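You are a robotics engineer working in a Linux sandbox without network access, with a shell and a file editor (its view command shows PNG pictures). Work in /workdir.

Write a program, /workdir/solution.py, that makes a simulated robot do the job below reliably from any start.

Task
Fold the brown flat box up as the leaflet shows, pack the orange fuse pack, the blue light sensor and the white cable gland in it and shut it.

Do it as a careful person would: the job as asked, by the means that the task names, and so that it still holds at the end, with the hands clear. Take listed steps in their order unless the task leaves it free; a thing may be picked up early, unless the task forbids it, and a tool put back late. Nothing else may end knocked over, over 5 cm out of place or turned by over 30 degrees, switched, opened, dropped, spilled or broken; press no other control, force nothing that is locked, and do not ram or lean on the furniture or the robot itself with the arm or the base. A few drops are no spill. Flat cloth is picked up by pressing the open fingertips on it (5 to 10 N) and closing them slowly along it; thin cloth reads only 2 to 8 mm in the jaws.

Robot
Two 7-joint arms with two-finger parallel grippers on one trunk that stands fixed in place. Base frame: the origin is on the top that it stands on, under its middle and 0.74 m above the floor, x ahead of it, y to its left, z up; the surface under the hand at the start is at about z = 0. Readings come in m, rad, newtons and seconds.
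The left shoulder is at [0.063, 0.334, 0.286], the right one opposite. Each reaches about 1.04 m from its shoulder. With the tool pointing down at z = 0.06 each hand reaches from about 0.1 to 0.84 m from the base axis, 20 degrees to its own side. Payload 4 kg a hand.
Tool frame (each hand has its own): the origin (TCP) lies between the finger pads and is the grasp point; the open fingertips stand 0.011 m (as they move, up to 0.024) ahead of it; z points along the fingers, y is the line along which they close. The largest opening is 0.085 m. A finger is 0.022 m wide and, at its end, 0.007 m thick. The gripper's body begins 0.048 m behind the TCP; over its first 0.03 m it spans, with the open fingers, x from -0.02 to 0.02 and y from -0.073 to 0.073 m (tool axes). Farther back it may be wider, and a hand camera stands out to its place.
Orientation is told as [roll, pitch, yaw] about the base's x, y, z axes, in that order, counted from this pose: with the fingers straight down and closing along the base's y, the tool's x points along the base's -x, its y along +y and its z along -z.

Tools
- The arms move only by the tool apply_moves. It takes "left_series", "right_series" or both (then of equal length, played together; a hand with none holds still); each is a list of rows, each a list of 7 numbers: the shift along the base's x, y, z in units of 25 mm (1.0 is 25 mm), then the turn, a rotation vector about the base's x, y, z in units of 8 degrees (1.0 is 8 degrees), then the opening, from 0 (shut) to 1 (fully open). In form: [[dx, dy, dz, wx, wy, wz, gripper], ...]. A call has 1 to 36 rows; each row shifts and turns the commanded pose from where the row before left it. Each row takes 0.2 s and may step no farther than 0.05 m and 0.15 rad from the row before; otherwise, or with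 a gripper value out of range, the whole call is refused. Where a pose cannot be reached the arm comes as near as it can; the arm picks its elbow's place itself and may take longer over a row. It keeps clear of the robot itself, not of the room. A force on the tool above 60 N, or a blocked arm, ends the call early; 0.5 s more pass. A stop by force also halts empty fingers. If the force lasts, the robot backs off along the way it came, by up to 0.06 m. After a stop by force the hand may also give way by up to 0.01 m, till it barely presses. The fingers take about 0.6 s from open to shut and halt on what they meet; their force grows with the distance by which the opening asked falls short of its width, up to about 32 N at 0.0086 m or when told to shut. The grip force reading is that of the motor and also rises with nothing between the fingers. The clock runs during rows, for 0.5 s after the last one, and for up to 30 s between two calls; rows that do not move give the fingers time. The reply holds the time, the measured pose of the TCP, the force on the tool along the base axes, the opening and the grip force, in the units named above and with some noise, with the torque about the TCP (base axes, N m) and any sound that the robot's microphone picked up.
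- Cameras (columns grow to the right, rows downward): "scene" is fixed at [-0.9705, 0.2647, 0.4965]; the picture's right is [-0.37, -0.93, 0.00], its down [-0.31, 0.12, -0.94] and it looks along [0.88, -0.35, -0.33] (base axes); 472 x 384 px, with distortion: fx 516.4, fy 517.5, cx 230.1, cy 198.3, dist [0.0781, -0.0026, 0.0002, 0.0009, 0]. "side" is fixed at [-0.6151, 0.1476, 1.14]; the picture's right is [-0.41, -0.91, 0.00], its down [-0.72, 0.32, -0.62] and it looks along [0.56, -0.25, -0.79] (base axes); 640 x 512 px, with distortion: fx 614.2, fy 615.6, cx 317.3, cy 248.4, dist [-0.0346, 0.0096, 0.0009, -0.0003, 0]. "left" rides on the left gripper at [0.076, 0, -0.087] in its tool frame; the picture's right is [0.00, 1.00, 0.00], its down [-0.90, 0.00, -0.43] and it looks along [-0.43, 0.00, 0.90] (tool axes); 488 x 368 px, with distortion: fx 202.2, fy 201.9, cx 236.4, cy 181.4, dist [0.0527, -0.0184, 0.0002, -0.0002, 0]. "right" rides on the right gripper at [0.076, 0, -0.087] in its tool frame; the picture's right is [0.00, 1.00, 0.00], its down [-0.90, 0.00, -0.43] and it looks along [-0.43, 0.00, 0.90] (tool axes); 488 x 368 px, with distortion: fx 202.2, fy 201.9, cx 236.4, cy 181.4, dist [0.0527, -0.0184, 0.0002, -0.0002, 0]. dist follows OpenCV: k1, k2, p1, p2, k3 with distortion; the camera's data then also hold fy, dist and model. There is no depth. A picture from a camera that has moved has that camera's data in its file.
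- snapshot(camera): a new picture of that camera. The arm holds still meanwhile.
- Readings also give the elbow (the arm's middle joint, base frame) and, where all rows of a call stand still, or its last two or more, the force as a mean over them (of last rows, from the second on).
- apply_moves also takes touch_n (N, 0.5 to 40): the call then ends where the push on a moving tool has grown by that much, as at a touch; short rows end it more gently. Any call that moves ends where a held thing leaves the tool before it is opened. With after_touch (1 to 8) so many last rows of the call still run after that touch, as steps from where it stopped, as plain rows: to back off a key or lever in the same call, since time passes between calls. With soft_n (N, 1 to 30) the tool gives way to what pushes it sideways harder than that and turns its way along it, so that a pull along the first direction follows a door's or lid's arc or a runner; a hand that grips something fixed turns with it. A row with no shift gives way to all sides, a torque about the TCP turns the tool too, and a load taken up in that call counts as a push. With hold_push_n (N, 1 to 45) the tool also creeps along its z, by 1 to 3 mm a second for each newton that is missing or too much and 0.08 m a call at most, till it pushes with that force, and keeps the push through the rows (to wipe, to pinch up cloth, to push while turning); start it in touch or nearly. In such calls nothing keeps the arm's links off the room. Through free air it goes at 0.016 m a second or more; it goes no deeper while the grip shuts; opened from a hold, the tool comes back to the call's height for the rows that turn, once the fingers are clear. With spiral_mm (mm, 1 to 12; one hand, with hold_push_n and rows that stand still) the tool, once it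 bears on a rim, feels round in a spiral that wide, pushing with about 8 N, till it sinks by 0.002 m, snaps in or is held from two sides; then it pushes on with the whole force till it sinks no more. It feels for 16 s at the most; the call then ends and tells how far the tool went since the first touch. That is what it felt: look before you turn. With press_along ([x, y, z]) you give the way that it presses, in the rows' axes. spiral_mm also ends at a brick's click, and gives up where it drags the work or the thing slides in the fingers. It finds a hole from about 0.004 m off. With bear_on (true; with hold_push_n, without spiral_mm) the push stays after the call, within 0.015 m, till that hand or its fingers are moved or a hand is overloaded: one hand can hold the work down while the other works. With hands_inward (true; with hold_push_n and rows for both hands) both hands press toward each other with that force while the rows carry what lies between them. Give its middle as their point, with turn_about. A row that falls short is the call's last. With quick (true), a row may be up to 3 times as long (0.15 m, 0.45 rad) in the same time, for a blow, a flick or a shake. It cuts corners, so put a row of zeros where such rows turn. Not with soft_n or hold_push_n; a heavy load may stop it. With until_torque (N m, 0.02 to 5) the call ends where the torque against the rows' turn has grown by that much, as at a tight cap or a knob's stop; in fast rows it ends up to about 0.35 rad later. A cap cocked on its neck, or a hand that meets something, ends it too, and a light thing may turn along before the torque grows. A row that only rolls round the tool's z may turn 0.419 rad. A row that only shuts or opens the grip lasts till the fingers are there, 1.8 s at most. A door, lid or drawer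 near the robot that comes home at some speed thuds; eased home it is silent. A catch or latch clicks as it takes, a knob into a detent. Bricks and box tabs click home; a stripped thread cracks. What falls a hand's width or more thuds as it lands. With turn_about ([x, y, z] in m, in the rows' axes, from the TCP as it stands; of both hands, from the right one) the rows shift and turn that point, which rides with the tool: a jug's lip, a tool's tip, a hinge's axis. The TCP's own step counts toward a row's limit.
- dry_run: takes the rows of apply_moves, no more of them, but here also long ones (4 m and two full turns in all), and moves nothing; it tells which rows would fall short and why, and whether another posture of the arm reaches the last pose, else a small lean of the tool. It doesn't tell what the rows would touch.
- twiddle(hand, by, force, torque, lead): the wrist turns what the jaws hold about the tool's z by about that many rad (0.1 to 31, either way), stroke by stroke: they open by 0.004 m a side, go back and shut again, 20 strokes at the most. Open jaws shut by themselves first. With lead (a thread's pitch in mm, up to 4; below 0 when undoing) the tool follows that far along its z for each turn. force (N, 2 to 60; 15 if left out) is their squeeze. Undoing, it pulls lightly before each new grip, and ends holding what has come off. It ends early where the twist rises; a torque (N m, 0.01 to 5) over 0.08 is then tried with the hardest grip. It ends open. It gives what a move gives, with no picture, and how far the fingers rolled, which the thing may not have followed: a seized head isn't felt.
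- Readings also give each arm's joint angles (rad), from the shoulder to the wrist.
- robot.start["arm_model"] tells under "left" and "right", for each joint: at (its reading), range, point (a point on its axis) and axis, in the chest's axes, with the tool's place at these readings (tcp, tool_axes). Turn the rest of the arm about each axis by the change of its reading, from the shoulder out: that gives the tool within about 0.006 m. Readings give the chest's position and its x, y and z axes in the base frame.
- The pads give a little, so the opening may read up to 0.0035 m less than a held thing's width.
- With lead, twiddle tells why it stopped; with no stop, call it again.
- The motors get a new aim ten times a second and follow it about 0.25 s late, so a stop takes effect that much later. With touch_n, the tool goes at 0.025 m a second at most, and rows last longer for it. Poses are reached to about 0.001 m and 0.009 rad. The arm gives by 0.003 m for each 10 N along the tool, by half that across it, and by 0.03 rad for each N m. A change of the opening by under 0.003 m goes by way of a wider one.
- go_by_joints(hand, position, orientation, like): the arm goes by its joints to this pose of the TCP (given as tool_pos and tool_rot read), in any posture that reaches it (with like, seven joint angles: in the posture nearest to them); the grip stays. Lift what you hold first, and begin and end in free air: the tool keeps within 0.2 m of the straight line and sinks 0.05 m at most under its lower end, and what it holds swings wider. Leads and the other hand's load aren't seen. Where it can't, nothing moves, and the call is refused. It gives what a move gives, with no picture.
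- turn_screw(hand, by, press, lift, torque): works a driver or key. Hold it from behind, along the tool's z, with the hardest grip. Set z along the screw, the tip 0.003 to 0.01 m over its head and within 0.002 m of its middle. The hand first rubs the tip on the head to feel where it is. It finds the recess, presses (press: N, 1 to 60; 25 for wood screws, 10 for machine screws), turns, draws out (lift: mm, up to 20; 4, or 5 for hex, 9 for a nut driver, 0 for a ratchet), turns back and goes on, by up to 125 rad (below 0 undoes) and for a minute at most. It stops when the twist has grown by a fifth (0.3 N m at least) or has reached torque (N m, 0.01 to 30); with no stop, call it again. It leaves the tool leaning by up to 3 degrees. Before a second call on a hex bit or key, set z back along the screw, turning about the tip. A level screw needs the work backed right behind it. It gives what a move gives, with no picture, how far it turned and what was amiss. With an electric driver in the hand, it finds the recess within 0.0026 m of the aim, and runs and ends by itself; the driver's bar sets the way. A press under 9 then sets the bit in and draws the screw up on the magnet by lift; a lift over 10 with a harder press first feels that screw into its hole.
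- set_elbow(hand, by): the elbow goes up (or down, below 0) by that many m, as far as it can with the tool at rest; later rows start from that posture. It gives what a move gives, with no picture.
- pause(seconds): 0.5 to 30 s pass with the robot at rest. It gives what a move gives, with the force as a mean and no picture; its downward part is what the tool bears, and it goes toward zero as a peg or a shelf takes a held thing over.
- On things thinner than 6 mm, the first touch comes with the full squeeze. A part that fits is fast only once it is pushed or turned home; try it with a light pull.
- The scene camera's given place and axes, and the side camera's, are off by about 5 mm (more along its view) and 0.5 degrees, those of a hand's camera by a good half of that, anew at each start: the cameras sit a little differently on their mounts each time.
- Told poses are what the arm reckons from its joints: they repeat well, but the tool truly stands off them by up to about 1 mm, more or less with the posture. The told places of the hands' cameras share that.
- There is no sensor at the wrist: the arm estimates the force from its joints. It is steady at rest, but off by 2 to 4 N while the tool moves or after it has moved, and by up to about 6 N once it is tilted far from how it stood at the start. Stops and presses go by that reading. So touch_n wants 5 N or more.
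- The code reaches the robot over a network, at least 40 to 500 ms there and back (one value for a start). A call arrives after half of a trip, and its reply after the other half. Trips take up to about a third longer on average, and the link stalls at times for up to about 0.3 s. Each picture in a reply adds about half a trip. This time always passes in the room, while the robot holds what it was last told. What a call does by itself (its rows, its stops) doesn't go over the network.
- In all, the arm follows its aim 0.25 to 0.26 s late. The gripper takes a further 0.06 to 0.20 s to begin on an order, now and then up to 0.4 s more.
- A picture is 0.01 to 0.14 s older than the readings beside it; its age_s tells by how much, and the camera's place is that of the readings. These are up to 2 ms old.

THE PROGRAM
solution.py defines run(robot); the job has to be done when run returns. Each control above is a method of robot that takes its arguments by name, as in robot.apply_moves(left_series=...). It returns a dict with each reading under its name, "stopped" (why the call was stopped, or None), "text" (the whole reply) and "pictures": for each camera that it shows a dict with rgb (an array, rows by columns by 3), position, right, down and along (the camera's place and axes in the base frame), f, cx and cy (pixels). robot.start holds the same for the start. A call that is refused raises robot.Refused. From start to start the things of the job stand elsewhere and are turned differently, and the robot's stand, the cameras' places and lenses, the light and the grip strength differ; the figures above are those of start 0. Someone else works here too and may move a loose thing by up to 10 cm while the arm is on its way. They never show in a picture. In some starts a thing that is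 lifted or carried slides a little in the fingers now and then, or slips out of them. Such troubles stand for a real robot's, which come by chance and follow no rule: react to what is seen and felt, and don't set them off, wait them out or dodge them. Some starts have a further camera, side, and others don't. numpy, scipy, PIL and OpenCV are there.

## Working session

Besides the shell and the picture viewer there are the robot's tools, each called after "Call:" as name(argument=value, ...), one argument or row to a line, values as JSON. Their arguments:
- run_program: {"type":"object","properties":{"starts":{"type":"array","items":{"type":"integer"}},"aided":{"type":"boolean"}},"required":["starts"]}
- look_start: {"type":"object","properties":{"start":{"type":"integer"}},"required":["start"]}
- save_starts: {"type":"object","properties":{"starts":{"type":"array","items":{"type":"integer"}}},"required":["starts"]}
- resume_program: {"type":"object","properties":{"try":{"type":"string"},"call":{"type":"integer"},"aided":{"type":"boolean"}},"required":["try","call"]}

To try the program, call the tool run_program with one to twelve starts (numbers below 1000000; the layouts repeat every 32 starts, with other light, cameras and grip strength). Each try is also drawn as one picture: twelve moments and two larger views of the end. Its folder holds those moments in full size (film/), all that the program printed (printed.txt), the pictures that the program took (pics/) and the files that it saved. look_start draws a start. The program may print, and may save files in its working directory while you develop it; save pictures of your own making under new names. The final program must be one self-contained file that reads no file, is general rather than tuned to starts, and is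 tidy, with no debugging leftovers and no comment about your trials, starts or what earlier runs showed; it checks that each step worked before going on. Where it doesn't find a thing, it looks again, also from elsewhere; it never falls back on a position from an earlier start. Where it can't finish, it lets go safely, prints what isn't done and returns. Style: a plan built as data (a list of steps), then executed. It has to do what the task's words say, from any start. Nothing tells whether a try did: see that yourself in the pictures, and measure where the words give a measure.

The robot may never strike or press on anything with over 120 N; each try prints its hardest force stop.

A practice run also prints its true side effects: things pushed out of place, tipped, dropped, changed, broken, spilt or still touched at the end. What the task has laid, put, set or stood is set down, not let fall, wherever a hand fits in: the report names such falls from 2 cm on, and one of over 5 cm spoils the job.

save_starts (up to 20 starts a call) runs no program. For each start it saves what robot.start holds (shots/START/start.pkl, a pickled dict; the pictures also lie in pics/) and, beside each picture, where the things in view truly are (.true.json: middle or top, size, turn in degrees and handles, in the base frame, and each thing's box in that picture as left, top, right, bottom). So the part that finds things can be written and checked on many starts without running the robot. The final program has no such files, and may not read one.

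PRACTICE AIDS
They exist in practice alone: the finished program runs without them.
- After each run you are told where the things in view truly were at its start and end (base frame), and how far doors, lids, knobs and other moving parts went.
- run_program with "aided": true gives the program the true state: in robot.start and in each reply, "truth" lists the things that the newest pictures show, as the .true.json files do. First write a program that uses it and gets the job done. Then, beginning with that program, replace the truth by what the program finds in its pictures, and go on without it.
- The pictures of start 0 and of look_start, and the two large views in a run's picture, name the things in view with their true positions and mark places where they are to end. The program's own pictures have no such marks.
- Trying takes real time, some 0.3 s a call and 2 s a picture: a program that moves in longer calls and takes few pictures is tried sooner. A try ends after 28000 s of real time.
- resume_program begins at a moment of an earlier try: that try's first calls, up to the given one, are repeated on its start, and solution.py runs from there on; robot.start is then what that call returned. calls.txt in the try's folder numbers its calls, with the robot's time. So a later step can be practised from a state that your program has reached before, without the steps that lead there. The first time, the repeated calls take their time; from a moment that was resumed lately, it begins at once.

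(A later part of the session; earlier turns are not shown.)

```bash
cd /workdir && cat src/1_geometry.py src/2_arms.py
```

```text
"""Folds the flat box, packs the fuse pack, the light sensor and the cable gland into it and shuts it.

Lengths are in mm, angles in degrees, joint angles in rad. A "place" is (x, y, yaw) on the bench.
The box frame has its origin under the middle of the floor, the front wall at -y and the lid at +y.
The job is the list PLAN at the end of this file.
"""
import itertools
import re
from functools import cache, partial
from typing import Callable, NamedTuple

import cv2
import numpy as np
from scipy.spatial import cKDTree
from scipy.spatial.distance import cdist
from scipy.spatial.transform import Rotation

X, Y, Z = np.eye(3)
ORIGIN = np.zeros(3)


class Trouble(Exception):
    """A step could not be done as planned."""


# ---------------------------------------------------------------- geometry

def sin(angle):
    return np.sin(np.radians(angle))


def cos(angle):
    return np.cos(np.radians(angle))


def norm(v):
    return np.linalg.norm(v, axis=-1)


def unit(v):
    v = np.asarray(v, float)
    return v / np.maximum(norm(v), 1e-9)[..., None]


def wrap(angle):
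    return (angle + 180) % 360 - 180


def grid(*axes):
    """All combinations of the values on the axes, one to a row."""
    return np.stack(np.meshgrid(*axes, indexing="ij"), -1).reshape(-1, len(axes)).astype(float)


def turn(axis, angle):
    return cv2.Rodrigues(unit(axis) * np.radians(angle))[0]


def about(axis, rad):
    """Rotations about the y (1) or z (2) axis, for an array of angles."""
    i, j = (axis + 1) % 3, (axis + 2) % 3
    R = np.zeros(np.shape(rad) + (3, 3))
    R[..., axis, axis] = 1
    R[..., i, i] = R[..., j, j] = np.cos(rad)
    R[..., j, i] = np.sin(rad)
    R[..., i, j] = -R[..., j, i]
    return R


def spin(yaw):
    return about(2, np.radians(yaw))


def flipped(R):
    return np.swapaxes(R, -1, -2)


def rotvec(R):
    return Rotation.from_matrix(R.reshape(-1, 3, 3)).as_rotvec().reshape(R.shape[:-1])


def to_world(place, points):
    """Points (n, 3) of a frame that stands at a place (3) or at many places (..., 3)."""
    place = np.asarray(place, float)
    return points @ spin(-place[..., 2]) + (place * [1, 1, 0])[..., None, :]


def to_local(place, points):
    place = np.asarray(place, float)
    return (points - place * [1, 1, 0]) @ spin(place[2])


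def rim(corners, step):
    """Points along the edges of a closed polygon, each with its edge's direction."""
    points, ways = [], []
    for a, b in zip(corners, np.roll(corners, -1, 0)):
        n = max(1, int(norm(b - a) / step))
        points.append(a + np.outer((np.arange(n) + 0.5) / n, b - a))
        ways.append(np.tile(unit(b - a), (n, 1)))
    return np.vstack(points), np.vstack(ways)


def between(start, end, share):
    """The place a share of the way from one place to another, turning the short way round."""
    return start + np.concatenate([(end - start)[..., :2], wrap(end - start)[..., 2:]], -1) * share


class Balls(NamedTuple):
    """Bodies made of balls: centres (..., n, 3) and radii (n)."""
    centres: np.ndarray
    radii: np.ndarray

    def gap(self, other):
        """The least gap between each of these bodies and one other body."""
        gaps = cdist(self.centres.reshape(-1, 3), other.centres) - other.radii
        return (gaps.min(1, initial=np.inf).reshape(self.centres.shape[:-1]) - self.radii).min(-1)


def joined(bodies):
    return Balls(np.concatenate([b.centres for b in bodies], -2), np.concatenate([b.radii for b in bodies]))


def dots(points, radius=0.0):
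    return Balls(np.reshape(points, (-1, 3)), np.full(np.size(points) // 3, radius))


# ---------------------------------------------------------------- the things

CARD = 3.0
WALL_TOP = 54.0
BENCH_HALF = np.array([650.0, 360.0])
LEAFLET_FACE = np.array([[-210, -96.5, 0], [210, -96.5, 0], [210, 56, 265], [-210, 56, 265]])
LEAFLET = np.vstack([LEAFLET_FACE, [[-210, 96.5, 0], [210, 96.5, 0]]])


class Part(NamedTuple):
    """A thing to pack: its length, width and height as it lies, and its place in the box."""
    size: tuple
    slot: tuple


PARTS = {"orange fuse pack": Part((62, 38, 17), (-42, -2, 0)), "blue light sensor": Part((50, 36, 18), (42, -2, 0)),
         "white cable gland": Part((38, 21, 20), (0, 41, 90))}


class Panel:
    """A convex piece of the blank, hinged to its parent along its first edge."""

    def __init__(self, parent, outline):
        corners = np.c_[np.array(outline, float), np.full(len(outline), CARD / 2)]
        self.parent, self.corners = parent, corners
        winding = np.sign(np.cross(corners[1] - corners[0], corners[2] - corners[1])[2])
        edges = unit(np.roll(corners, -1, 0) - corners) * winding
        self.axis = edges[0]
        self.normals = np.vstack([np.cross(edges, Z), Z, -Z])
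        self.offsets = np.r_[(self.normals[:-2] * corners).sum(1), CARD, 0]
        self.rim, ways = rim(corners, 7)
        self.outward = np.cross(ways * winding, Z)
        self.on_hinge = np.abs((self.rim - corners[0]) @ self.normals[0]) < 0.1
        low, high = corners.min(0), corners.max(0)
        inner = grid(np.arange(low[0] + 11, high[0], 22), np.arange(low[1] + 11, high[1], 22), [CARD / 2])
        self.inner = inner[(inner @ self.normals.T < self.offsets).all(1)]


def blank():
    def strip(parent, half, start, end):
        return Panel(parent, [(-half, start), (half, start), (half, end), (-half, end)])

    panels = {
        "floor": strip(None, 96.5, -81.6, 81.6),
        "front wall": strip("floor", 98, -81.6, -132.6),
        "wall top": strip("front wall", 97, -132.6, -139.4),
        "inner wall": strip("wall top", 93, -139.4, -188.5),
        "back wall": strip("floor", 98, 81.6, 132.4),
        "lid": strip("back wall", 92.2, 132.4, 285.2),
        "flap": Panel("lid", [(-88, 285.2), (88, 285.2), (76, 329), (-76, 329)]),
    }
    wing = np.array([(92.2, 279), (92.2, 137), (108, 144), (121, 155), (131, 169), (136, 185), (136, 261)])
    ear = np.array([(99.5, 78.2), (146, 78.2), (146, 117.2), (136, 136.7), (99.5, 136.7)])
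    side = np.array([(96.5, -78.2), (96.5, 78.2), (148, 78.2), (148, -78.2)])
    for name, sx in SIDES.items():
        panels[f"{name} side"] = Panel("floor", side * [sx, 1])
        panels[f"{name} wing"] = Panel("lid", wing * [sx, 1])
        for end, sy in ENDS.items():
            panels[f"{name} {end} ear"] = Panel(f"{name} side", ear * [sx, sy])
    return panels


SIDES = {"left": -1, "right": 1}
ENDS = {"front": -1, "back": 1}
PANELS = blank()


def fold(angles, place=(0, 0, 0)):
    """For each panel the rotation and shift that take its flat points to where they are."""
    frames = {"floor": (spin(place[2]), np.array([place[0], place[1], 0.0]))}
    for name, panel in PANELS.items():
        if panel.parent:
            R, t = frames[panel.parent]
            if angles.get(name):
                Q = turn(panel.axis, angles[name])
                R, t = R @ Q, t + R @ (panel.corners[0] - Q @ panel.corners[0])
            frames[name] = R, t
    return frames


def card_points(angles, names=PANELS):
    """Points all over the named panels, in the box frame."""
    frames = fold(angles)
    return np.vstack([np.vstack([PANELS[n].rim[::2], PANELS[n].corners, PANELS[n].inner]) @ frames[n][0].T
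                      + frames[n][1] for n in names])


def branch(name):
    """A panel and all that hang on it."""
    return [name] + [n for child, panel in PANELS.items() if panel.parent == name for n in branch(child)]


def cast(origin, rays, frames, names=PANELS):
    """The number of the first panel that each ray meets (-1 for none) and how far away it is."""
    label, depth = np.full(len(rays), -1), np.full(len(rays), np.inf)
    for i, (name, panel) in enumerate(PANELS.items()):
        if name in names:
            R, t = frames[name]
            slope = (panel.normals @ R.T) @ rays.T
            slope[np.abs(slope) < 1e-9] = 1e-9
            reach = (panel.offsets - panel.normals @ R.T @ (origin - t))[:, None] / slope
            enter = np.where(slope < 0, reach, 0).max(0)
            hit = (enter < np.where(slope > 0, reach, np.inf).min(0)) & (enter < depth)
            label[hit], depth[hit] = i, enter[hit]
    return label, depth


# ---------------------------------------------------------------- the arms

HANDS = ("left", "right")
OTHER = {"left": "right", "right": "left"}
UPPER_ARM, FOREARM, WRIST_TO_TCP = 420.8, 314.4, 309.5
SHOULDER = {"left": np.array([60, 330, 285.8]), "right": np.array([60, -330, 285.8])}
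JOINT_SIGN = {"left": np.array([-1, 1, 1, 1, 1, 1, 1]), "right": np.array([1, 1, -1, 1, -1, 1, -1])}
JOINT_LOW = np.array([-3.054, -2.199, -3.054, 0.035, -3.054, -2.042, -3.054])
JOINT_HIGH = np.array([3.054, 2.199, 3.054, 2.531, 3.054, 2.042, 3.054])
FLANGE = np.diag([-1.0, -1, 1])
TOOL_DOWN = np.diag([-1.0, 1, -1])
OPEN = 85.0
CAMERA_AT = np.array([76.0, 0, -87])
POSTS = [(np.array(a, float), np.array(b, float), radius) for a, b, radius in [
    ((0, 0, 0), (0, 0, 40), 50), ((-85, 0, 90), (30, 0, 90), 36), ((0, 0, 100), (-190, 0, 820), 24),
    ((-190, -40, 860), (-190, 40, 860), 110), *[(top * [1, 1, 0], top, 56) for top in SHOULDER.values()]]]


class Pose(NamedTuple):
    """Where the TCP is, the tool's axes, and the opening."""
    point: np.ndarray
    axes: np.ndarray
    opening: float

    def at(self, place):
        return Pose(to_world(place, self.point[None])[0], spin(place[2]) @ self.axes, self.opening)

    def shifted(self, by):
        return self._replace(point=self.point + by)


def tip_ahead(opening):
    """How far the fingertips stand ahead of the TCP."""
    return np.sqrt(57.5 ** 2 - (37 - (OPEN - opening) / 2) ** 2) - 33


def tip_at(point, axes, opening=0.0, offset=(0, 0, 0)):
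    """The pose that puts the middle of the fingertips, or a tool point that far from it, at a point."""
    return Pose(np.asarray(point, float) - axes @ (offset + Z * tip_ahead(opening)), axes, float(opening))


def tip_of(pose, offset=(0, 0, 0)):
    return pose.point + pose.axes @ (offset + Z * tip_ahead(pose.opening))


def facing(camera):
    """Tool axes with the fingers straight down and the camera on the given side."""
    camera = unit(camera)
    return np.array([camera, np.cross(-Z, camera), -Z]).T


def lean(toward, angle):
    """The rotation that tips an upright hand's wrist toward a level direction."""
    return turn(np.cross(Z, toward), angle)


def hand_balls(opening):
    """Balls (x, y, z, radius) in the tool frame that hold the hand; the first four are the pads."""
    half, tip = opening / 2, tip_ahead(opening)
    fingers = [(half + 2, tip - 9, 10), (half + 3, tip - 26, 11), (half * 0.8 + 14, tip - 48, 16),
               (half * 0.45 + 28, -40, 17), (half * 0.2 + 44, -60, 19), (28, -66, 22)]
    balls = [(0, side * y, z, r) for y, z, r in fingers for side in (-1, 1)]
    balls += [(0, 0, -62, 20), (0, 0, -108, 42), (0, 0, -145, 43), (84, 0, -100, 25), (56, 0, -108, 18),
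              (-40, 0, -102, 23), (62, -25, -165, 25), (62, 25, -165, 25), (0, 0, -195, 45), (0, 0, -250, 47)]
    return np.array(balls, float)


def links(hand, q):
    """Elbow, wrist, TCP, tool axes and the joints' axes for joint angles (..., 7)."""
    angles = q * JOINT_SIGN[hand]
    R, axes, ahead = np.eye(3), [], []
    for i in range(7):
        R = R @ about(2 - i % 2, angles[..., i])
        axes.append(R[..., 2 - i % 2] * JOINT_SIGN[hand][i])
        ahead.append(R[..., 2])
    elbow = SHOULDER[hand] + UPPER_ARM * ahead[1]
    wrist = elbow + FOREARM * ahead[3]
    return elbow, wrist, wrist + WRIST_TO_TCP * ahead[5], R @ FLANGE, np.stack(axes, -2)


def elbow_for(hand, wrist, swing):
    """The elbow for a wrist point, swung by so many degrees from its highest place."""
    reach = np.clip(norm(wrist - SHOULDER[hand]), 110, UPPER_ARM + FOREARM - 0.01)[..., None]
    way = unit(wrist - SHOULDER[hand])
    along = (UPPER_ARM ** 2 - FOREARM ** 2 + reach ** 2) / (2 * reach)
    up = unit(Z - way * way[..., 2:])
    swing = np.asarray(swing, float)[..., None]
    out = cos(swing) * up + sin(swing) * np.cross(way, up)
    return SHOULDER[hand] + along * way + np.sqrt(np.maximum(UPPER_ARM ** 2 - along ** 2, 0)) * out


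def postures(hand, points, axes, swing, flip):
    """Joint angles that reach poses, each with its swing of the elbow and its way of bending the wrist."""
    wrist = points - WRIST_TO_TCP * axes[..., 2]
    elbow = elbow_for(hand, wrist, swing)

    def aim(v, sign=1):
        return np.arctan2(sign * v[:, 1], sign * v[:, 0]), sign * np.arccos(np.clip(v[:, 2], -1, 1))

    t1, t2 = aim(unit(elbow - SHOULDER[hand]))
    R = about(2, t1) @ about(1, t2)
    t3, t4 = aim(np.einsum("nji,nj->ni", R, unit(wrist - elbow)))
    rest = flipped(R @ about(2, t3) @ about(1, t4)) @ axes @ FLANGE
    t5, t6 = aim(rest[..., 2], flip)
    t7 = np.arctan2(flip * rest[:, 2, 1], -flip * rest[:, 2, 0])
    return np.stack([t1, t2, t3, t4, t5, t6, t7], -1) * JOINT_SIGN[hand]


def follow(hand, q, points, axes, share):
    """Joint angles after a share of the way to poses; the arm turns its joints as little as it can."""
    elbow, wrist, tcp, now, spins = links(hand, q)
    pivots = np.stack([np.broadcast_to(SHOULDER[hand], elbow.shape)] * 3 + [elbow] + [wrist] * 3, -2)
    effect = np.concatenate([np.cross(spins, tcp[..., None, :] - pivots) / 1000, spins], -1)
    miss = np.concatenate([(points - tcp) / 1000, rotvec(axes @ flipped(now))], -1)
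    return q + share * (effect @ np.linalg.solve(flipped(effect) @ effect + 1e-5 * np.eye(6), miss[..., None]))[..., 0]


def arm_balls(hand, elbow, wrist):
    """Balls along the upper arm (the first four) and the forearm."""
    upper = SHOULDER[hand] + (elbow - SHOULDER[hand])[..., None, :] * np.linspace(0.4, 1, 4)[:, None]
    fore = elbow[..., None, :] + (wrist - elbow)[..., None, :] * np.linspace(0.25, 1, 4)[:, None]
    return np.concatenate([upper, fore], -2), np.array([48, 46, 54, 60, 50, 44, 48, 54.0])


def body_balls(hand, q, opening):
    """The balls that hold the hand and the arm, for joint angles (..., 7)."""
    elbow, wrist, tcp, axes, _ = links(hand, q)
    balls = hand_balls(opening)
    centres, radii = arm_balls(hand, elbow, wrist)
    palm = tcp[..., None, :] + balls[:, :3] @ flipped(axes)
    return Balls(np.concatenate([palm, centres], -2), np.r_[balls[:, 3], radii])
```

```bash
cd /workdir && cat src/3_vision.py
```

```text
# ---------------------------------------------------------------- seeing

class Camera:
    """What is learnt about one camera: its colour cast and how it really sits on its mount."""

    def __init__(self, name, picture):
        self.on_hand = name in HANDS
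        self.mount = np.zeros(6)
        self.mount_doubt = np.repeat([3.0, 0.3] if self.on_hand else [6.0, 0.5], 3)
        rgb = picture["rgb"] + 4.0
        warmth, bright = np.log(rgb[..., 0] / rgb[..., 2]), rgb.mean(2)
        self.cast = np.median(warmth[(bright > 50) & (bright < 200) & (np.abs(warmth) < 0.27)])


class View:
    """A picture with its geometry, its colours and the places in it that the robot may cover."""

    def __init__(self, camera, picture, robot_balls):
        self.camera = camera
        self.told = 1000 * np.array(picture["position"]), np.array([picture[k] for k in ("right", "down", "along")])
        self.focal = np.array([picture["f"], picture.get("fy", picture["f"])])
        self.centre = np.array([picture["cx"], picture["cy"]])
        self.dist = np.array(picture.get("dist", np.zeros(5)), float)
        self.rgb = picture["rgb"].astype(np.float32) + 4
        soft = cv2.GaussianBlur(self.rgb, (0, 0), 0.7)
        self.warmth = np.log(soft[..., 0] / soft[..., 2]) - np.float32(camera.cast)
        self.shade = np.log(soft.mean(2))
        self.robot = self.mask(*robot_balls)
        self.clear = (~self.robot).astype(np.float32)
        brown = np.clip((self.warmth - 0.24) / 0.1, -1, 1) * ((self.warmth < 0.95) & (soft[..., 0] > 24))
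        self.card = self.brown = np.where(self.robot, 0, brown).astype(np.float32)

    def frame(self):
        origin, axes = self.told
        mount = self.camera.mount
        return origin + mount[:3] @ axes, cv2.Rodrigues(np.radians(mount[3:]))[0] @ axes

    def project(self, points):
        """Pixels of points; those behind the camera come out far off the picture."""
        origin, axes = self.frame()
        seen = (points - origin) @ axes.T
        x, y = np.moveaxis(seen[..., :2] / np.maximum(seen[..., 2:], 1e-3), -1, 0)
        k1, k2, p1, p2, k3 = self.dist
        r2 = np.minimum(x * x + y * y, 3)
        gain = 1 + r2 * (k1 + r2 * (k2 + r2 * k3))
        bent = np.stack([x * gain + p2 * r2 + 2 * x * (p1 * y + p2 * x) * (r2 < 3),
                         y * gain + p1 * r2 + 2 * y * (p1 * y + p2 * x) * (r2 < 3)], -1)
        return np.clip(np.where(seen[..., 2:] > 1e-3, bent * self.focal + self.centre, -9000), -9000, 9000)

    def rays(self, pixels):
        flat = ((pixels - self.centre) / self.focal).reshape(-1, 1, 2)
        xy = cv2.undistortPoints(flat, np.eye(3), self.dist)[:, 0]
        return unit(np.c_[xy, np.ones(len(xy))]) @ self.frame()[1]

    def on_level(self, pixels, height):
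        """Where pixels' rays meet a level plane."""
        origin, rays = self.frame()[0], self.rays(pixels)
        return origin + rays * (height - origin[2]) / np.minimum(rays[:, 2:], -1e-6)

    def read(self, image, pixels):
        """Values of an image at pixels (..., 2), zero outside it."""
        flat = pixels.reshape(-1, 2).astype(np.float32)
        rows = np.pad(flat, ((0, 1024 - len(flat) % 1024), (0, 0))).reshape(-1, 1024, 2)
        values = cv2.remap(image, rows, None, cv2.INTER_LINEAR).reshape(-1, *image.shape[2:])
        return values[:len(flat)].reshape(pixels.shape[:-1] + image.shape[2:])

    def hull(self, points):
        """The pixels that a convex body covers."""
        origin, axes = self.frame()
        points = np.vstack([points, *[np.linspace(a, b, 9) for a, b in itertools.combinations(points, 2)]])
        points = points[(points - origin) @ axes[2] > 10]
        image = np.zeros(self.shade.shape, np.uint8)
        if len(points) > 2:
            cv2.fillConvexPoly(image, cv2.convexHull(self.project(points).astype(np.int32)), 1)
        return image > 0

    def mask(self, centres, radii):
        """The pixels that balls cover."""
        origin, axes = self.frame()
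        image = np.zeros(self.shade.shape, np.uint8)
        ring = np.radians(np.arange(0, 360, 30))[:, None]
        for centre, radius in zip(centres, radii):
            way, far = unit(centre - origin), norm(centre - origin)
            if far > 1.3 * radius and way @ axes[2] > 0.3:
                across = unit(np.cross(way, axes[0] + 0.01))
                edge = np.cos(ring) * across + np.sin(ring) * np.cross(way, across)
                points = centre + edge * radius / np.sqrt(1 - (radius / far) ** 2)
                cv2.fillConvexPoly(image, cv2.convexHull(self.project(points).astype(np.int32)), 1)
        return image > 0

    def ignore_leaflet(self, place):
        """The drawings on the leaflet are as brown as the box."""
        self.leaflet = np.zeros_like(self.robot)
        if place is not None:
            self.leaflet = self.hull(to_world(place, (LEAFLET - [0, 0, 130]) * 1.06 + [0, 0, 130]))
        self.card = np.where(self.leaflet, np.minimum(self.brown, 0), self.brown)


def climb(score, start, steps, rounds=4, reach=2):
    """Pattern search round a start for the highest score, with ever smaller steps."""
    moves = grid(*[np.arange(-reach, reach + 1)] * len(start)) * steps
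    for k in range(rounds):
        tried = start + moves / 2 ** k
        values = score(tried)
        start = tried[np.argmax(values)]
    return start, values.max()


def find_blank(views):
    """The place of the flat blank, by matching its shape with the brown that lies on the bench."""
    cell, half = 6.0, 1080
    axis = np.arange(-half, half + 1, cell)
    ground = grid(axis, axis, [CARD]).reshape(len(axis), len(axis), 3)
    brown = sum(view.read(view.card, view.project(ground)) for view in views).clip(-1, 1)
    shape = np.zeros((121, 121), np.uint8)
    for panel in PANELS.values():
        cv2.fillConvexPoly(shape, np.round(panel.corners[:, 1::-1] / cell + 60).astype(np.int32), 1)
    shape = cv2.morphologyEx(shape, cv2.MORPH_CLOSE, np.ones((3, 3)))
    pattern = (2.0 * shape - cv2.dilate(shape, np.ones((11, 11)))).astype(np.float32)
    best = (-np.inf,)
    for yaw in np.arange(0, 360, 4.0):
        turned = cv2.warpAffine(pattern, cv2.getRotationMatrix2D((60, 60), yaw, 1), pattern.shape)
        _, value, _, (j, i) = cv2.minMaxLoc(cv2.filter2D(brown, -1, turned, borderType=cv2.BORDER_CONSTANT))
        best = max(best, (value / np.abs(pattern).sum(), axis[i], axis[j], wrap(yaw)))
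    return np.array(best[1:]) if best[0] > 0.3 else None


def find_leaflet(views, box):
    """The place of the leaflet's stand, by its bright face against what is round it."""
    middle = LEAFLET_FACE.mean(0)
    edge, ways = rim(LEAFLET_FACE, 45)
    out = np.cross(ways, unit(np.cross(*np.diff(LEAFLET_FACE[:3], axis=0))))
    inner = middle + (edge - middle) * np.resize([0.35, 0.7, 0.88], len(edge))[:, None]
    papers = []
    for view in views:
        level = np.median(view.shade[(view.shade > np.log(50)) & (np.abs(view.warmth) < 0.2)])
        paper = np.maximum(np.clip((view.shade - level - 0.28) / 0.1, -1, 1), view.card) * view.clear
        for name in PANELS:
            paper[view.hull(to_world(box, PANELS[name].corners))] = -0.5
        papers.append(cv2.GaussianBlur(paper.astype(np.float32), (0, 0), 2))

    def fronts(view, places):
        return ((view.frame()[0][:2] - places[:, :2]) * spin(places[:, 2])[:, :2, 1]).sum(1) < 0.5 * view.frame()[0][2]

    def filled(places):
        probes = to_world(places, np.vstack([inner, edge + 35 * out]))
        weights = np.repeat([1, -0.7], len(edge)) / len(edge)
        return sum(view.read(paper, view.project(probes)) @ weights * fronts(view, places)
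                   for view, paper in zip(views, papers) if not view.camera.on_hand)

    def outlined(places):
        total = 0
        for view in views:
            a, b = (view.project(to_world(places, edge + k * out)) for k in (-5, 7))
            step = np.clip(view.read(view.shade, a) - view.read(view.shade, b), -0.4, 0.4)
            total = total + (step * view.read(view.clear, a) * view.read(view.clear, b)).mean(1) * fronts(view, places)
        return total + 0.2 * filled(places)

    spots = grid(np.arange(-720, 721, 40), np.arange(-720, 721, 40)) + box[:2]
    spots = spots[(norm(spots - box[:2]) > 220) & (norm(spots - box[:2]) < 720)]
    away = np.degrees(np.arctan2(*(spots - box[:2]).T[::-1])) - 90
    places = np.vstack([np.c_[spots, away + offset] for offset in np.arange(-72, 73, 12)])
    starts = [climb(filled, place, [15, 15, 5], 2)[0] for place in places[np.argsort(-filled(places))[:6]]]
    place, value = max((climb(outlined, start, [8, 8, 2.5]) for start in starts), key=lambda found: found[1])
    return place if value > 0.15 else None


def find_bench(views, leaflet, standing):
    """The place of the bench top, from its edges; its back, with the pegboard, lies behind the leaflet."""
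    def contrast(yaw, axis, offsets, span):
        line = grid(offsets, span, [0])[:, [axis, 1 - axis, 2]].reshape(len(offsets), -1, 3) @ spin(-yaw)
        total = 0
        for view in views:
            a, b = (view.project(line + k * spin(yaw)[:, axis]) for k in (-6, 6))
            usable = (view.clear * ~view.leaflet * (view.card < 0)).astype(np.float32)
            step = np.clip(view.read(view.shade, a) - view.read(view.shade, b), -0.2, 0.2)
            total = total + (step * (np.minimum(view.read(usable, a), view.read(usable, b)) > 0.99)).mean(1)
        return total

    def middle(yaw, axis, span):
        on = to_local((0, 0, yaw), standing)[:, axis]
        half = BENCH_HALF[axis]
        offsets = np.arange(on.max() - half - 10, on.min() + half + 11, 4.0)
        if not len(offsets):
            return -np.inf, 0
        value = contrast(yaw, axis, offsets + half, span) - contrast(yaw, axis, offsets - half, span)
        return value.max(), offsets[np.argmax(value)]

    def across(yaw):
        on = to_local((0, 0, yaw), standing)[:, 0]
        return (*middle(yaw, 1, np.linspace(on.min() - 80, on.max() + 250, 60)), yaw)

    yaw = max(across(leaflet[2] + k) for k in np.arange(-30, 31, 1.5))[2]
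    _, y, yaw = max(across(yaw + k) for k in np.arange(-1, 1.1, 0.5))
    value, x = middle(yaw, 0, np.linspace(y - 330, y + 330, 50))
    return np.r_[spin(yaw)[:2, :2] @ [x, y], yaw] if np.isfinite(value) else None


def outline_matches(view, frames, reach):
    """Points on the box's outline against the background, and where the picture shows that outline."""
    origin = view.frame()[0]
    rows = []
    for i, (name, panel) in enumerate(PANELS.items()):
        R, t = frames[name]
        points = panel.rim @ R.T + t
        pixels = view.project(points)
        along = unit(view.project(points + np.cross(panel.outward, Z) @ R.T) - pixels)
        normal = along[:, ::-1] * [1, -1]
        normal *= np.sign(((view.project(points + panel.outward @ R.T) - pixels) * normal).sum(1))[:, None]
        face = np.sign(((view.project(points + R[:, 2]) - pixels) * normal).sum(1))
        flat = panel.rim + np.outer(face, Z) * CARD / 2
        rows.append(np.c_[np.full(len(flat), i), flat, view.project(flat @ R.T + t), normal, panel.on_hinge])
    rows = np.vstack(rows)
    rows = rows[view.read(view.clear, rows[:, 4:6]) > 0.99]
    for k in (2, 5):
        if len(rows):
            rows = rows[cast(origin, view.rays(rows[:, 4:6] + k * rows[:, 6:8]), frames)[0] < 0]
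    if not len(rows):
        return rows, 0
    shifts = np.arange(-reach - 3, reach + 4)
    profile = view.read(view.card, rows[:, None, 4:6] + shifts[:, None] * rows[:, None, 6:8])
    drop = (profile[:, :-6] + profile[:, 1:-5] - profile[:, 5:-1] - profile[:, 6:]) / 4
    best = np.argmax(drop - 0.01 * np.abs(shifts[3:-3]), 1)
    known = (np.abs(profile) > 0).mean(1) > 0.9
    found = drop[np.arange(len(rows)), best] > 0.7
    rows, shift = rows[found], shifts[3:-3][best[found]].astype(float)
    for _ in range(2 * bool(len(rows))):
        line = rows[:, None, 4:6] + (shift[:, None] + np.linspace(-2.5, 2.5, 11))[..., None] * rows[:, None, 6:8]
        colours = view.read(view.rgb, line)
        contrast = colours[:, :1] - colours[:, -1:]
        share = ((colours - colours[:, -1:]) * contrast).sum(2) / ((contrast ** 2).sum(2) + 1)
        shift += np.clip(0.5 * share.clip(0, 1).sum(1) - 2.75, -1.5, 1.5)
    rows[:, 4:6] += shift[:, None] * rows[:, 6:8]
    return rows, (known | found).sum()


class Fit(NamedTuple):
    """The box's place, how many points and what share of its outline were found there, and the doubt in mm."""
    place: np.ndarray
    found: int
    share: float
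    doubt: float


def fit_box(views, place, angles, calibrate=False):
    """Fits the box's place, its folded hinges and, if asked, the cameras' mounts to its outline."""
    cameras = list({id(view.camera): view.camera for view in views}.values()) if calibrate else []
    prior = np.r_[place, list(angles.values()), np.zeros(6 * len(cameras))]
    doubt = np.concatenate([[40, 40, 15], np.full(len(angles), 5.0), *[camera.mount_doubt for camera in cameras]])
    state = np.concatenate([prior[:3 + len(angles)], *[camera.mount for camera in cameras]])

    def apply(values):
        for camera, mount in zip(cameras, values[3 + len(angles):].reshape(-1, 6)):
            camera.mount = mount
        return fold(dict(zip(angles, values[3:])), values[:3])

    def misses(values, matches):
        frames = apply(values).values()
        R, t = (np.array(column) for column in zip(*frames))
        out = []
        for view, (rows, _) in zip(views, matches):
            i = rows[:, 0].astype(int)
            pixels = view.project(np.einsum("nij,nj->ni", R[i], rows[:, 1:4]) + t[i])
            out.append(((pixels - rows[:, 4:6]) * rows[:, 6:8]).sum(1))
        return np.concatenate(out)

    for reach, slack in ((12, 5), (9, 3), (6, 1.5), (4, 1), (3, 0.8)):
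        matches = [outline_matches(view, apply(state), reach) for view in views]
        trust = np.concatenate([np.where(rows[:, 8] > 0, 0.3, 1) * (1 if view.camera.on_hand else 0.15)
                                for view, (rows, _) in zip(views, matches)]) / 4
        miss = misses(state, matches)
        slope = np.array([misses(state + step, matches) - miss for step in 0.01 * np.eye(len(state))]).T / 0.01
        move = np.zeros(len(state))
        for _ in range(3):
            weight = trust / (1 + ((miss + slope @ move) / slack) ** 2)
            stiffness = slope.T @ (weight[:, None] * slope) + np.diag(doubt ** -2.0)
            move = np.linalg.solve(stiffness, (prior - state) / doubt ** 2 - slope.T @ (weight * miss))
        state = state + move
    found = (np.abs(misses(state, matches)) < 2).sum()
    spread = np.sqrt(np.diag(np.linalg.inv(stiffness))[:3]) * [1, 1, 3]
    return Fit(state[:3], found, found / max(20, sum(count for _, count in matches)), spread.max())


def seek_box(views, place, angles):
    """The likeliest place of the box within a good hand's width of where it was."""
    frames, inside = fold(angles), card_points(angles)[::3]
    around = grid(np.arange(-200, 201, 16), np.arange(-240, 381, 16), [0])
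    near = norm(around[:, None, :2] - inside[None, :, :2]).min(1)
    around = around[near < 60]
    probes = []
    for view in views:
        origin = to_local(place, view.frame()[0])
        bare = around[cast(origin, unit(around - origin), frames)[0] < 0][::2]
        weights = np.r_[np.full(len(inside), 1 / len(inside)), np.full(len(bare), -1 / max(1, len(bare)))]
        probes.append((np.vstack([inside, bare]), weights))

    def score(places):
        return sum(view.read(view.card, view.project(to_world(places, points))) @ weights
                   for view, (points, weights) in zip(views, probes))

    places = place + grid(np.arange(-120, 121, 20), np.arange(-120, 121, 20), np.arange(-30, 31, 10))
    return climb(score, places[np.argmax(score(places))], [8, 8, 4], 3)[0]


def locate_box(views, place, angles):
    """Fits the box at the place where it was, or at one nearby that the pictures bear out much better."""
    fit = fit_box(views, place, angles)
    if fit.share < 0.75 or fit.doubt > 1.5:
        other = fit_box(views, seek_box(views, place, angles), angles)
        if other.found > 1.2 * fit.found + 10 and other.share > fit.share - 0.05:
            return other
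    return fit


def measure_hinges(views, place, angles, names):
    """The angles of some hinges that best explain the outline and the shading, and their lead over others."""
    moving = [n for n in PANELS if any(n in branch(name) for name in names)]
    coarse = grid(*[np.linspace(0, 126, 8 if len(names) > 1 else 22)] * len(names))
    swept = to_world(place, np.vstack([card_points({**angles, **dict(zip(names, tried))}, moving)[::5]
                                       for tried in grid(*[(0, 45, 90, 126)] * len(names))]))
    sights = []
    for view in views:
        corners = view.project(swept)
        low = np.maximum(corners.min(0) - 12, 0)
        high = np.minimum(corners.max(0) + 12, view.shade.shape[::-1])
        step = max(1.0, np.sqrt(np.prod(np.maximum(high - low, 0)) / 6000))
        pixels = grid(np.arange(low[0], high[0], step), np.arange(low[1], high[1], step))
        pixels = pixels[np.abs(view.read(view.card, pixels)) > 0.5]
        if len(pixels):
            origin, rays = view.frame()[0], view.rays(pixels)
            behind = cast(origin, rays, fold(angles, place), [n for n in PANELS if n not in moving])
            sights.append((origin, rays, *behind, view.read(view.card, pixels) > 0, view.read(view.shade, pixels), step))

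    def cost(tried):
        frames, total = fold({**angles, **dict(zip(names, tried))}, place), 0
        for origin, rays, behind, far, brown, shade, step in sights:
            label, depth = cast(origin, rays, frames, moving)
            label = np.where(depth < far, label, behind)
            both = brown & (label >= 0)
            mean = np.bincount(label[both], shade[both]) / np.maximum(np.bincount(label[both]), 1)
            uneven = np.minimum(((shade[both] - mean[label[both]]) / 0.35) ** 2, 1).sum()
            total += ((brown != (label >= 0)).sum() + 0.7 * uneven) * step ** 2
        return total

    def costs(tried):
        return np.array([cost(row) for row in tried])

    rough = costs(coarse)
    best, least = max((climb(lambda tried: -costs(tried), start, 9, 3, 1) for start in coarse[np.argsort(rough)[:3]]),
                      key=lambda found: found[1])
    others = np.abs(np.cumsum(coarse - best, 1)[:, -2:]).max(1) > 25
    return dict(zip(names, best)), rough[others].min() + least


class Find(NamedTuple):
    place: np.ndarray
    doubt: float


def part_pixels(view, name):
    """The pixels that may belong to a part, and a measure by which it stands out from what is round it."""
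    if "blue" in name:
        return (view.warmth < -0.3) & (view.shade > np.log(24)), -view.warmth
    if "orange" in name:
        return (view.warmth > 0.86) & (view.rgb[..., 0] > 48), view.warmth
    blue = cv2.GaussianBlur(view.rgb[..., 2], (0, 0), 0.7)
    ground = np.maximum(cv2.medianBlur(blue.clip(0, 255).astype(np.uint8), 61), 0.9 * np.median(blue[~view.robot]))
    return (blue > 1.25 * ground) & (np.abs(view.warmth - 0.03) < 0.2), np.log(blue) - np.minimum(view.warmth + 0.2, 0) * 9


def find_part(view, name):
    """The places at which a view shows something of a part's colour and size."""
    length, width, height = PARTS[name].size
    maybe, strength = part_pixels(view, name)
    maybe = cv2.morphologyEx((maybe & ~view.leaflet).astype(np.uint8), cv2.MORPH_CLOSE, np.ones((3, 3)))
    finds = []
    for contour in cv2.findContours(maybe, cv2.RETR_EXTERNAL, cv2.CHAIN_APPROX_NONE)[0]:
        hull = cv2.convexHull(contour)
        pixels = hull[:, 0].astype(float)
        if cv2.contourArea(hull) < 20 or view.rays(pixels)[:, 2].max() > -0.35:
            continue
        blob = cv2.fillConvexPoly(np.zeros_like(maybe), hull, 1)
        ring = cv2.dilate(blob, np.ones((11, 11))) > cv2.dilate(blob, np.ones((5, 5)))
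        blob = blob > 0
        if np.percentile(strength[blob], 65) < np.percentile(strength[ring], 80) + 0.28 or view.robot[blob].mean() > 0.4:
            continue
        centre, sides, yaw = cv2.minAreaRect(view.on_level(pixels, height / 2)[:, :2].astype(np.float32))
        yaw += 90 * (sides[1] > sides[0])
        sight = to_local((*centre, yaw), view.frame()[0]) - Z * height / 2
        pixel = norm(sight) ** 2 / sight[2] / view.focal[0]
        smear = height * np.abs(sight[:2]) / sight[2]
        excess = np.array([max(sides), min(sides)]) + pixel - (length, width)
        slack = 0.2 * np.array([length, width]) + 3 + pixel
        whole = (pixels > 1).all() and (pixels < np.array(maybe.shape[::-1]) - 2).all()
        if whole and (excess > -slack - [0, max(0, 0.8 * width - height)]).all() and (excess < smear.max() + slack).all():
            doubt = pixel + 0.15 * norm(smear) + 0.3 * norm(excess - smear) + 20 * view.robot[blob].mean()
            finds.append(Find(np.array([*centre, yaw]), doubt))
    return finds
```

```bash
cd /workdir && cat src/4_planner.py src/5_robot.py
```

```text
# ---------------------------------------------------------------- planning

class Room:
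    """What stands round the arms: the robot's own posts, the leaflet, and the pegboard behind the bench."""
    WAYS = unit(np.vstack([grid((-1, 0, 1), (-1, 0, 1), (0,))[[0, 1, 2, 3, 5, 6, 7, 8]], Z,
                           [(x, y, z) for x in (-300, 0, 300) for y, z in ((-265, 152.5), (265, 40.5), (0, 300))]]))
    EXTENT = (LEAFLET @ WAYS.T).max(0)

    def __init__(self):
        self.leaflet = self.bench = None
        self.doubt = 40.0

    def to_posts(self, points):
        gaps = []
        for start, end, radius in POSTS:
            along = np.clip((points - start) @ (end - start) / norm(end - start) ** 2, 0, 1)
            gaps.append(norm(points - start - along[..., None] * (end - start)) - radius)
        return np.minimum.reduce(gaps)

    def to_furniture(self, points):
        gaps = np.full(points.shape[:-1], 999.0)
        if self.leaflet is not None:
            gaps = (to_local(self.leaflet, points) @ self.WAYS.T - self.EXTENT).max(-1)
        if self.bench is not None:
            gaps = np.minimum(gaps, BENCH_HALF[1] + 10 - to_local(self.bench, points)[..., 1])
        return gaps - self.doubt

    def gap(self, balls):
        return (np.minimum(self.to_posts(balls.centres) - 6, self.to_furniture(balls.centres)) - balls.radii).min(-1)

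    def inside(self, points):
        """How far points are within the edges of the bench."""
        return (BENCH_HALF - np.abs(to_local(self.bench, points)[..., :2])).min(-1)

    def ease(self, hand, q, opening):
        """How far postures are from all limits and obstacles: 0 at one, 1 or more when well clear."""
        balls = body_balls(hand, q, opening)
        own = norm(balls.centres[..., :-10, None, :] - balls.centres[..., None, -8:-5, :]) - balls.radii[:-10, None]
        return np.minimum.reduce([
            (np.minimum(q - JOINT_LOW, JOINT_HIGH - q).min(-1) - 0.05) / 0.25, (q[..., 3] - 0.3) / 0.5,
            (np.abs(q[..., 5]) - 0.1) / 0.25, self.gap(balls) / 35, (own.min((-1, -2)) - 60) / 35])

    def rough_ease(self, role, hand, places):
        """A quick guess at the ease of each of a role's styles (columns) at many places (rows)."""
        wrists = to_world(places, role.wrists.reshape(-1, 3)).reshape(len(places), *role.wrists.shape)
        reach = norm(wrists - SHOULDER[hand])
        bend = np.arccos(np.clip((reach ** 2 - UPPER_ARM ** 2 - FOREARM ** 2) / (2 * UPPER_ARM * FOREARM), -1, 1))
        ease = np.minimum((JOINT_HIGH[3] - 0.05 - bend) / 0.25, (bend - 0.3) / 0.5).min(-1) * (hand in role.hands)
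        i, j = np.nonzero(ease > 0)
        if len(i):
            wrists, ahead = wrists[i, j], role.axes[j, :, :, 2] @ spin(-places[i, 2])
            arms = []
            for swing in (-50, 0, 50):
                elbows = elbow_for(hand, wrists, swing)
                bend = np.arccos(np.clip((unit(wrists - elbows) * ahead).sum(-1), -1, 1))
                centres, radii = arm_balls(hand, elbows, wrists)
                gap = self.gap(Balls(centres[..., 3::2, :], radii[3::2]))
                arms.append(np.minimum((JOINT_HIGH[5] - 0.05 - bend) / 0.25, gap / 35).min(-1))
            palms = Balls(to_world(places[i], role.bulk.centres[j]), role.bulk.radii)
            ease[i, j] = np.minimum.reduce([ease[i, j], np.max(arms, 0), self.gap(palms) / 35])
        return np.minimum(ease, 1)


class Style(NamedTuple):
    """One way of holding the hand for a motion: gives the pose for the motion's coordinates."""
    pose: Callable
    cost: float = 0.0


class Role:
    """A hand's share of a step: the styles that keep it off the card and the bench, tried at key coordinates."""

    def __init__(self, styles, keys, card=(), touching=6):
        self.keys, self.hands, card = keys, HANDS, dots(card)
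        kept = []
        for style in styles:
            poses = [style.pose(*key) for key in keys]
            balls = [hand_balls(pose.opening) for pose in poses]
            palms = np.array([pose.point + b[:, :3] @ pose.axes.T for pose, b in zip(poses, balls)])
            radii = balls[0][:, 3]
            if (Balls(palms[:, touching:], radii[touching:]).gap(card).min() > -1
                    and (palms[:, 6:, 2] - radii[6:]).min() > 2):
                kept.append((style, [p.point for p in poses], [p.axes for p in poses], palms))
        if not kept:
            raise Trouble("no room for the hand")
        self.styles, *arrays = zip(*kept)
        self.points, self.axes, palms = (np.array(column) for column in arrays)
        self.openings = [pose.opening for pose in poses]
        self.costs = np.array([style.cost for style in self.styles])
        self.wrists = self.points - WRIST_TO_TCP * self.axes[..., 2]
        self.palms = Balls(palms.reshape(len(kept), -1, 3), np.tile(radii, len(keys)))
        big = np.tile(np.isin(np.arange(len(radii)), (0, 8, 9, 13, 15, 18, 20)), len(keys))
        self.bulk = Balls(self.palms.centres[:, big], self.palms.radii[big])


@cache
def hands_ease(first, second):
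    """For each pair of two roles' styles, how well the hands keep clear of each other."""
    return np.array([(second.bulk.gap(Balls(centres, first.bulk.radii)) - 4) / 30 for centres in first.bulk.centres])


class Trial(NamedTuple):
    """A role played by one hand in one style, from the posture q on."""
    hand: str
    role: Role
    style: Style
    q: np.ndarray
    swept: Balls
    ease: float
    cost: float


class Choice(NamedTuple):
    trials: tuple
    ease: float
    worth: float


def trials(room, role, hand, place, q_now, loose):
    """The best ways for a hand to play a role, found by following the arm through the keys."""
    rough = room.rough_ease(role, hand, place[None])[0]
    best = [i for i in np.argsort(role.costs - rough) if rough[i] > 0][:48]
    if not best:
        return []
    way, swing, flip = grid(best, np.arange(-75, 76, 25), (1, -1)).T
    way = way.astype(int)
    points, axes = to_world(place, role.points)[way], spin(place[2]) @ role.axes[way]
    first = q = postures(hand, points[:, 0], axes[:, 0], swing, flip)
    ease, swept = np.ones(len(q)), []
    cost = role.costs[way] + np.abs(swing) / 600 + norm(q - q_now) / 60
    for k, opening in enumerate(role.openings):
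        for share in (1 / 4, 1 / 3, 1 / 2, 1, 1) if k else (0,):
            q = follow(hand, q, points[:, k], axes[:, k], share)
            ease = np.minimum(ease, room.ease(hand, q, opening))
        swept.append(body_balls(hand, q, opening))
        ok = ease > 0
        if not ok.any():
            return []
        way, first, q, ease, cost, points, axes = (a[ok] for a in (way, first, q, ease, cost, points, axes))
        swept = [Balls(balls.centres[ok], balls.radii) for balls in swept]
    swept = joined(swept)
    cost = cost + 0.3 * (swept.gap(loose) < 0)
    found = []
    for i in np.argsort(cost - ease):
        if sum(trial.style is role.styles[way[i]] for trial in found) < 4:
            found.append(Trial(hand, role, role.styles[way[i]], first[i], Balls(swept.centres[i], swept.radii),
                               ease[i], cost[i]))
    return found


def choose(room, roles, place, joints, loose, hands=HANDS):
    """The hands, styles and postures that play one or two roles best at a place, or None."""
    options = []
    for order in itertools.permutations(hands, len(roles)):
        columns = [trials(room, role, hand, place, joints[hand], loose) for role, hand in zip(roles, order)]
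        for team in itertools.product(*columns):
            ease = min(trial.ease for trial in team)
            options.append(Choice(team, ease, ease - sum(trial.cost for trial in team)))
    best = None
    for option in sorted(options, key=lambda option: -option.worth):
        if best and option.worth <= best.worth:
            break
        ease = option.ease
        if len(roles) == 2:
            a, b = option.trials
            if hands_ease(*roles)[a.role.styles.index(a.style), b.role.styles.index(b.style)] <= 0:
                continue
            ease = min(ease, (a.swept.gap(b.swept) - 4) / 30)
        if ease > 0 and (not best or option.worth - option.ease + ease > best.worth):
            best = Choice(option.trials, ease, option.worth - option.ease + ease)
    return best


def rough_worth(room, roles, places):
    """A quick guess at how well one or two roles can be played at many places; -inf where not at all."""
    best = np.full(len(places), -np.inf)
    for order in itertools.permutations(HANDS, len(roles)):
        rows, tables = np.arange(len(places)), []
        for role, hand in zip(roles, order):
            table = room.rough_ease(role, hand, places[rows]) if len(rows) else np.zeros((0, len(role.styles)))
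            ok = table.max(1) > 0
            rows, tables = rows[ok], [t[ok] for t in tables + [table]]
        ease, cost = tables[0], roles[0].costs
        if len(roles) == 2:
            ease = np.minimum(np.minimum(ease[:, :, None], tables[1][:, None]), hands_ease(*roles))
            cost = cost[:, None] + roles[1].costs
        worth = np.where(ease > 0, ease - cost, -np.inf).reshape(len(rows), cost.size).max(1)
        best[rows] = np.maximum(best[rows], worth)
    return best


class Airspace:
    """Where one arm may travel, among the room, the card and other bodies."""

    def __init__(self, room, hand, opening, card, bodies):
        self.room, self.hand, self.opening, self.bodies = room, hand, opening, bodies
        self.card = cKDTree(card)
        self.random = np.random.default_rng()

    def freedom(self, q):
        balls = body_balls(self.hand, q, self.opening)
        near = self.card.query(balls.centres, distance_upper_bound=100)[0]
        low = (np.minimum(near - 15, balls.centres[..., 2] - 60) - balls.radii).min(-1)
        return np.minimum.reduce([low, self.room.gap(balls) - 5, balls.gap(self.bodies) - 15])

    def postures_near(self, q):
        """Postures scattered round the given ones that are free, with the fingers pointing downward."""
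        q = q + self.random.normal(size=q.shape) * self.random.choice([0.12, 0.25, 0.5, 0.9], (len(q), 1))
        _, _, tcp, axes, _ = links(self.hand, q)
        q = q[(axes[:, 2, 2] < -0.4) & (tcp[:, 2] < 650) & (self.room.ease(self.hand, q, self.opening) > 0)]
        return q[self.freedom(q) > 8] if len(q) else q

    def route(self, start, goal):
        """Postures that lead from one posture to another by straight joint moves, or None."""
        ends = np.array([start, goal])
        slack = self.freedom(ends) - 2

        def free(a, b):
            q = a[..., None, :] + (b - a)[..., None, :] * np.linspace(0, 1, 24)[:, None]
            return (self.freedom(q) > np.minimum(0, (slack + 25 * norm(q[..., None, :] - ends)).min(-1))).all(-1)

        if free(start, goal):
            return [goal]
        vias = self.postures_near(start + (goal - start) * self.random.uniform(-0.2, 1.2, (1200, 1)).clip(0, 1))[:200]
        if not len(vias):
            return None
        out, back = vias[free(start, vias)], vias[free(vias, goal)]
        length = norm(out - start)[:, None] + cdist(out, back) + norm(back - goal)
        for i, j in zip(*np.unravel_index(np.argsort(length, None)[:400], length.shape)):
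            if free(out[i], back[j]):
                return [out[i], goal] if (out[i] == back[j]).all() else [out[i], back[j], goal]
        return None

    def way_out(self, start, work):
        """A route to the nearest posture that is well clear of some work, or None."""
        q = self.postures_near(np.tile(start, (3000, 1)))
        q = q[body_balls(self.hand, q, self.opening).gap(work) > 45]
        routes = (self.route(start, goal) for goal in q[np.argsort(norm(q - start))[:5]])
        return next(filter(None, routes), None)


# ---------------------------------------------------------------- driving the robot

class Arms:
    """The calls that move the arms, with a record of where each hand is told to be."""

    def __init__(self, robot):
        self.robot, self.readings = robot, robot.start
        self.aim = {hand: self.pose(hand) for hand in HANDS}
        self.carrying = False

    def pose(self, hand):
        axes = Rotation.from_euler("xyz", self.readings[f"{hand}_tool_rot"]).as_matrix() @ TOOL_DOWN
        return Pose(1000 * np.array(self.readings[f"{hand}_tool_pos"]), axes,
                    min(OPEN, 1000 * self.readings[f"{hand}_gripper_width"]))

    def force(self, hand):
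        return np.array(self.readings[f"{hand}_wrist_force"])

    def joints(self):
        return {hand: np.array(self.readings[f"{hand}_joint angles"]) for hand in HANDS}

    def balls(self, hand):
        return body_balls(hand, self.joints()[hand], self.pose(hand).opening)

    def call(self, control, **arguments):
        try:
            self.readings = getattr(self.robot, control)(**arguments)
        except self.robot.Refused as refusal:
            raise Trouble(f"the robot refused: {refusal}") from None
        stop = self.readings["stopped"] or ("out of reach" in self.readings["text"] and "a pose was out of reach")
        if stop:
            self.take_stock()
        return stop

    def take_stock(self):
        """Takes the hands to be told to be where they are."""
        self.aim = {hand: self.pose(hand)._replace(opening=self.aim[hand].opening) for hand in HANDS}

    def pause(self, seconds):
        self.call("pause", seconds=seconds)

    def move(self, paths, speed):
        """Takes hands through their poses, in step with each other, at so many mm a row."""
        ahead = [{**self.aim, **dict(zip(paths, poses))} for poses in zip(*paths.values())]
        restarts = 0
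        while ahead:
            ahead = [row for a, b in zip([self.aim] + ahead, ahead) for row in self.split(a, b, speed)]
            rows = ahead[:36]
            series = {f"{hand}_series": [self.row(a[hand], b[hand]) for a, b in zip([self.aim] + rows, rows)]
                      for hand in HANDS if hand in paths or restarts}
            stop = self.call("apply_moves", **series)
            if not stop:
                self.aim, ahead = rows[-1], ahead[36:]
            elif "left the tool" in stop and not self.carrying and restarts < 6:
                ahead, restarts = ahead[int(re.search(r"row (\d+)", stop)[1]) - 1:], restarts + 1
            else:
                raise Trouble(stop)

    @staticmethod
    def split(start, end, speed):
        turns = {hand: rotvec(end[hand].axes @ start[hand].axes.T) for hand in HANDS}
        count = int(np.ceil(max(1, *[max(norm(end[hand].point - start[hand].point) / speed, norm(turns[hand]) / 0.13)
                                     for hand in HANDS]) - 1e-6))
        return [{hand: Pose(start[hand].point + share * (end[hand].point - start[hand].point),
                            cv2.Rodrigues(share * turns[hand])[0] @ start[hand].axes,
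                            start[hand].opening + share * (end[hand].opening - start[hand].opening))
                 for hand in HANDS} for share in np.arange(1, count) / count] + [end]

    @staticmethod
    def row(start, end):
        return np.r_[(end.point - start.point) / 25, np.degrees(rotvec(end.axes @ start.axes.T)) / 8,
                     np.clip(end.opening / OPEN, 0, 1)].tolist()

    def travel(self, hand, route):
        """Goes by the joints from posture to posture, in hops that stay near their straight lines."""
        start, route = self.joints()[hand], list(route)
        while route:
            _, _, tcp, axes, _ = links(hand, np.linspace(start, route[0], 9))
            if norm(tcp - np.linspace(tcp[0], tcp[-1], 9)).max() > 120 or tcp[:, 2].min() < tcp[::8, 2].min() - 25:
                route.insert(0, (start + route[0]) / 2)
                continue
            start = route.pop(0)
            stop = self.call("go_by_joints", hand=hand, position=(tcp[-1] / 1000).tolist(), like=start.tolist(),
                             orientation=Rotation.from_matrix(axes[-1] @ TOOL_DOWN).as_euler("xyz").tolist())
            if stop:
                raise Trouble(stop)
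            self.aim = {**self.aim, hand: Pose(tcp[-1], axes[-1], self.aim[hand].opening)}

    def open_to(self, openings):
        paths = {hand: [self.aim[hand]._replace(opening=opening)] for hand, opening in openings.items()
                 if abs(opening - self.aim[hand].opening) > 0.5}
        if paths:
            self.move(paths, 10)

    def withdraw(self):
        """Lets go of whatever is held, down on what lies below, and lifts the hands straight up."""
        self.carrying = False
        for hand in HANDS:
            if tip_of(self.pose(hand))[2] < 100 or self.aim[hand].opening < self.pose(hand).opening - 3:
                try:
                    if self.aim[hand].opening < self.pose(hand).opening - 3:
                        self.open_to({hand: min(OPEN, self.pose(hand).opening + 16)})
                    self.move({hand: [self.aim[hand].shifted(Z * max(30, 125 - tip_of(self.aim[hand])[2]))]}, 10)
                except Trouble as trouble:
                    print(f"the {hand} hand could not rise freely: {trouble}")
        self.take_stock()


class Worker:
    """A hand at work in its chosen style, in a frame that stands at a place."""

    def __init__(self, arms, trial, place):
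        self.arms, self.hand, self.style, self.place = arms, trial.hand, trial.style, place
        self.hover = trial.role.keys[0]
        self.bias = ORIGIN

    def poses(self, path):
        return [self.style.pose(*coordinates).at(self.place) for coordinates in path]

    def go(self, *path, speed=6):
        self.arms.move({self.hand: self.poses(path)}, speed)

    def tare(self):
        self.bias = self.arms.force(self.hand)

    def force(self):
        return self.arms.force(self.hand) - self.bias

    def give(self):
        """How far the hand stands off from where it is told to be."""
        return self.arms.pose(self.hand).point - self.arms.aim[self.hand].point

    def way(self, start, end):
        """The direction from one set of coordinates to another."""
        a, b = self.poses([start, end])
        return unit(b.point - a.point)

    def press(self, newtons):
        """Bears straight down with a force; the hand has to be in touch or nearly."""
        for _ in range(7):
            force = self.force()
            miss = Z * newtons - force
            if miss[2] < 0.1 * newtons and np.abs(miss).max() < 4:
                return
            softness = np.clip(self.give()[2] / force[2], 0.3, 1.1) if force[2] > 5 else 0.35
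            step = -miss * [0.45, 0.45, softness]
            self.arms.move({self.hand: [self.arms.aim[self.hand].shifted(step * min(1, 14 / norm(step)))]}, 4)
        if self.force()[2] < 0.7 * newtons:
            raise Trouble("the hand finds nothing firm to press on")


def together(workers, paths, speed):
    workers[0].arms.move({worker.hand: worker.poses(path) for worker, path in zip(workers, paths)}, speed)
```

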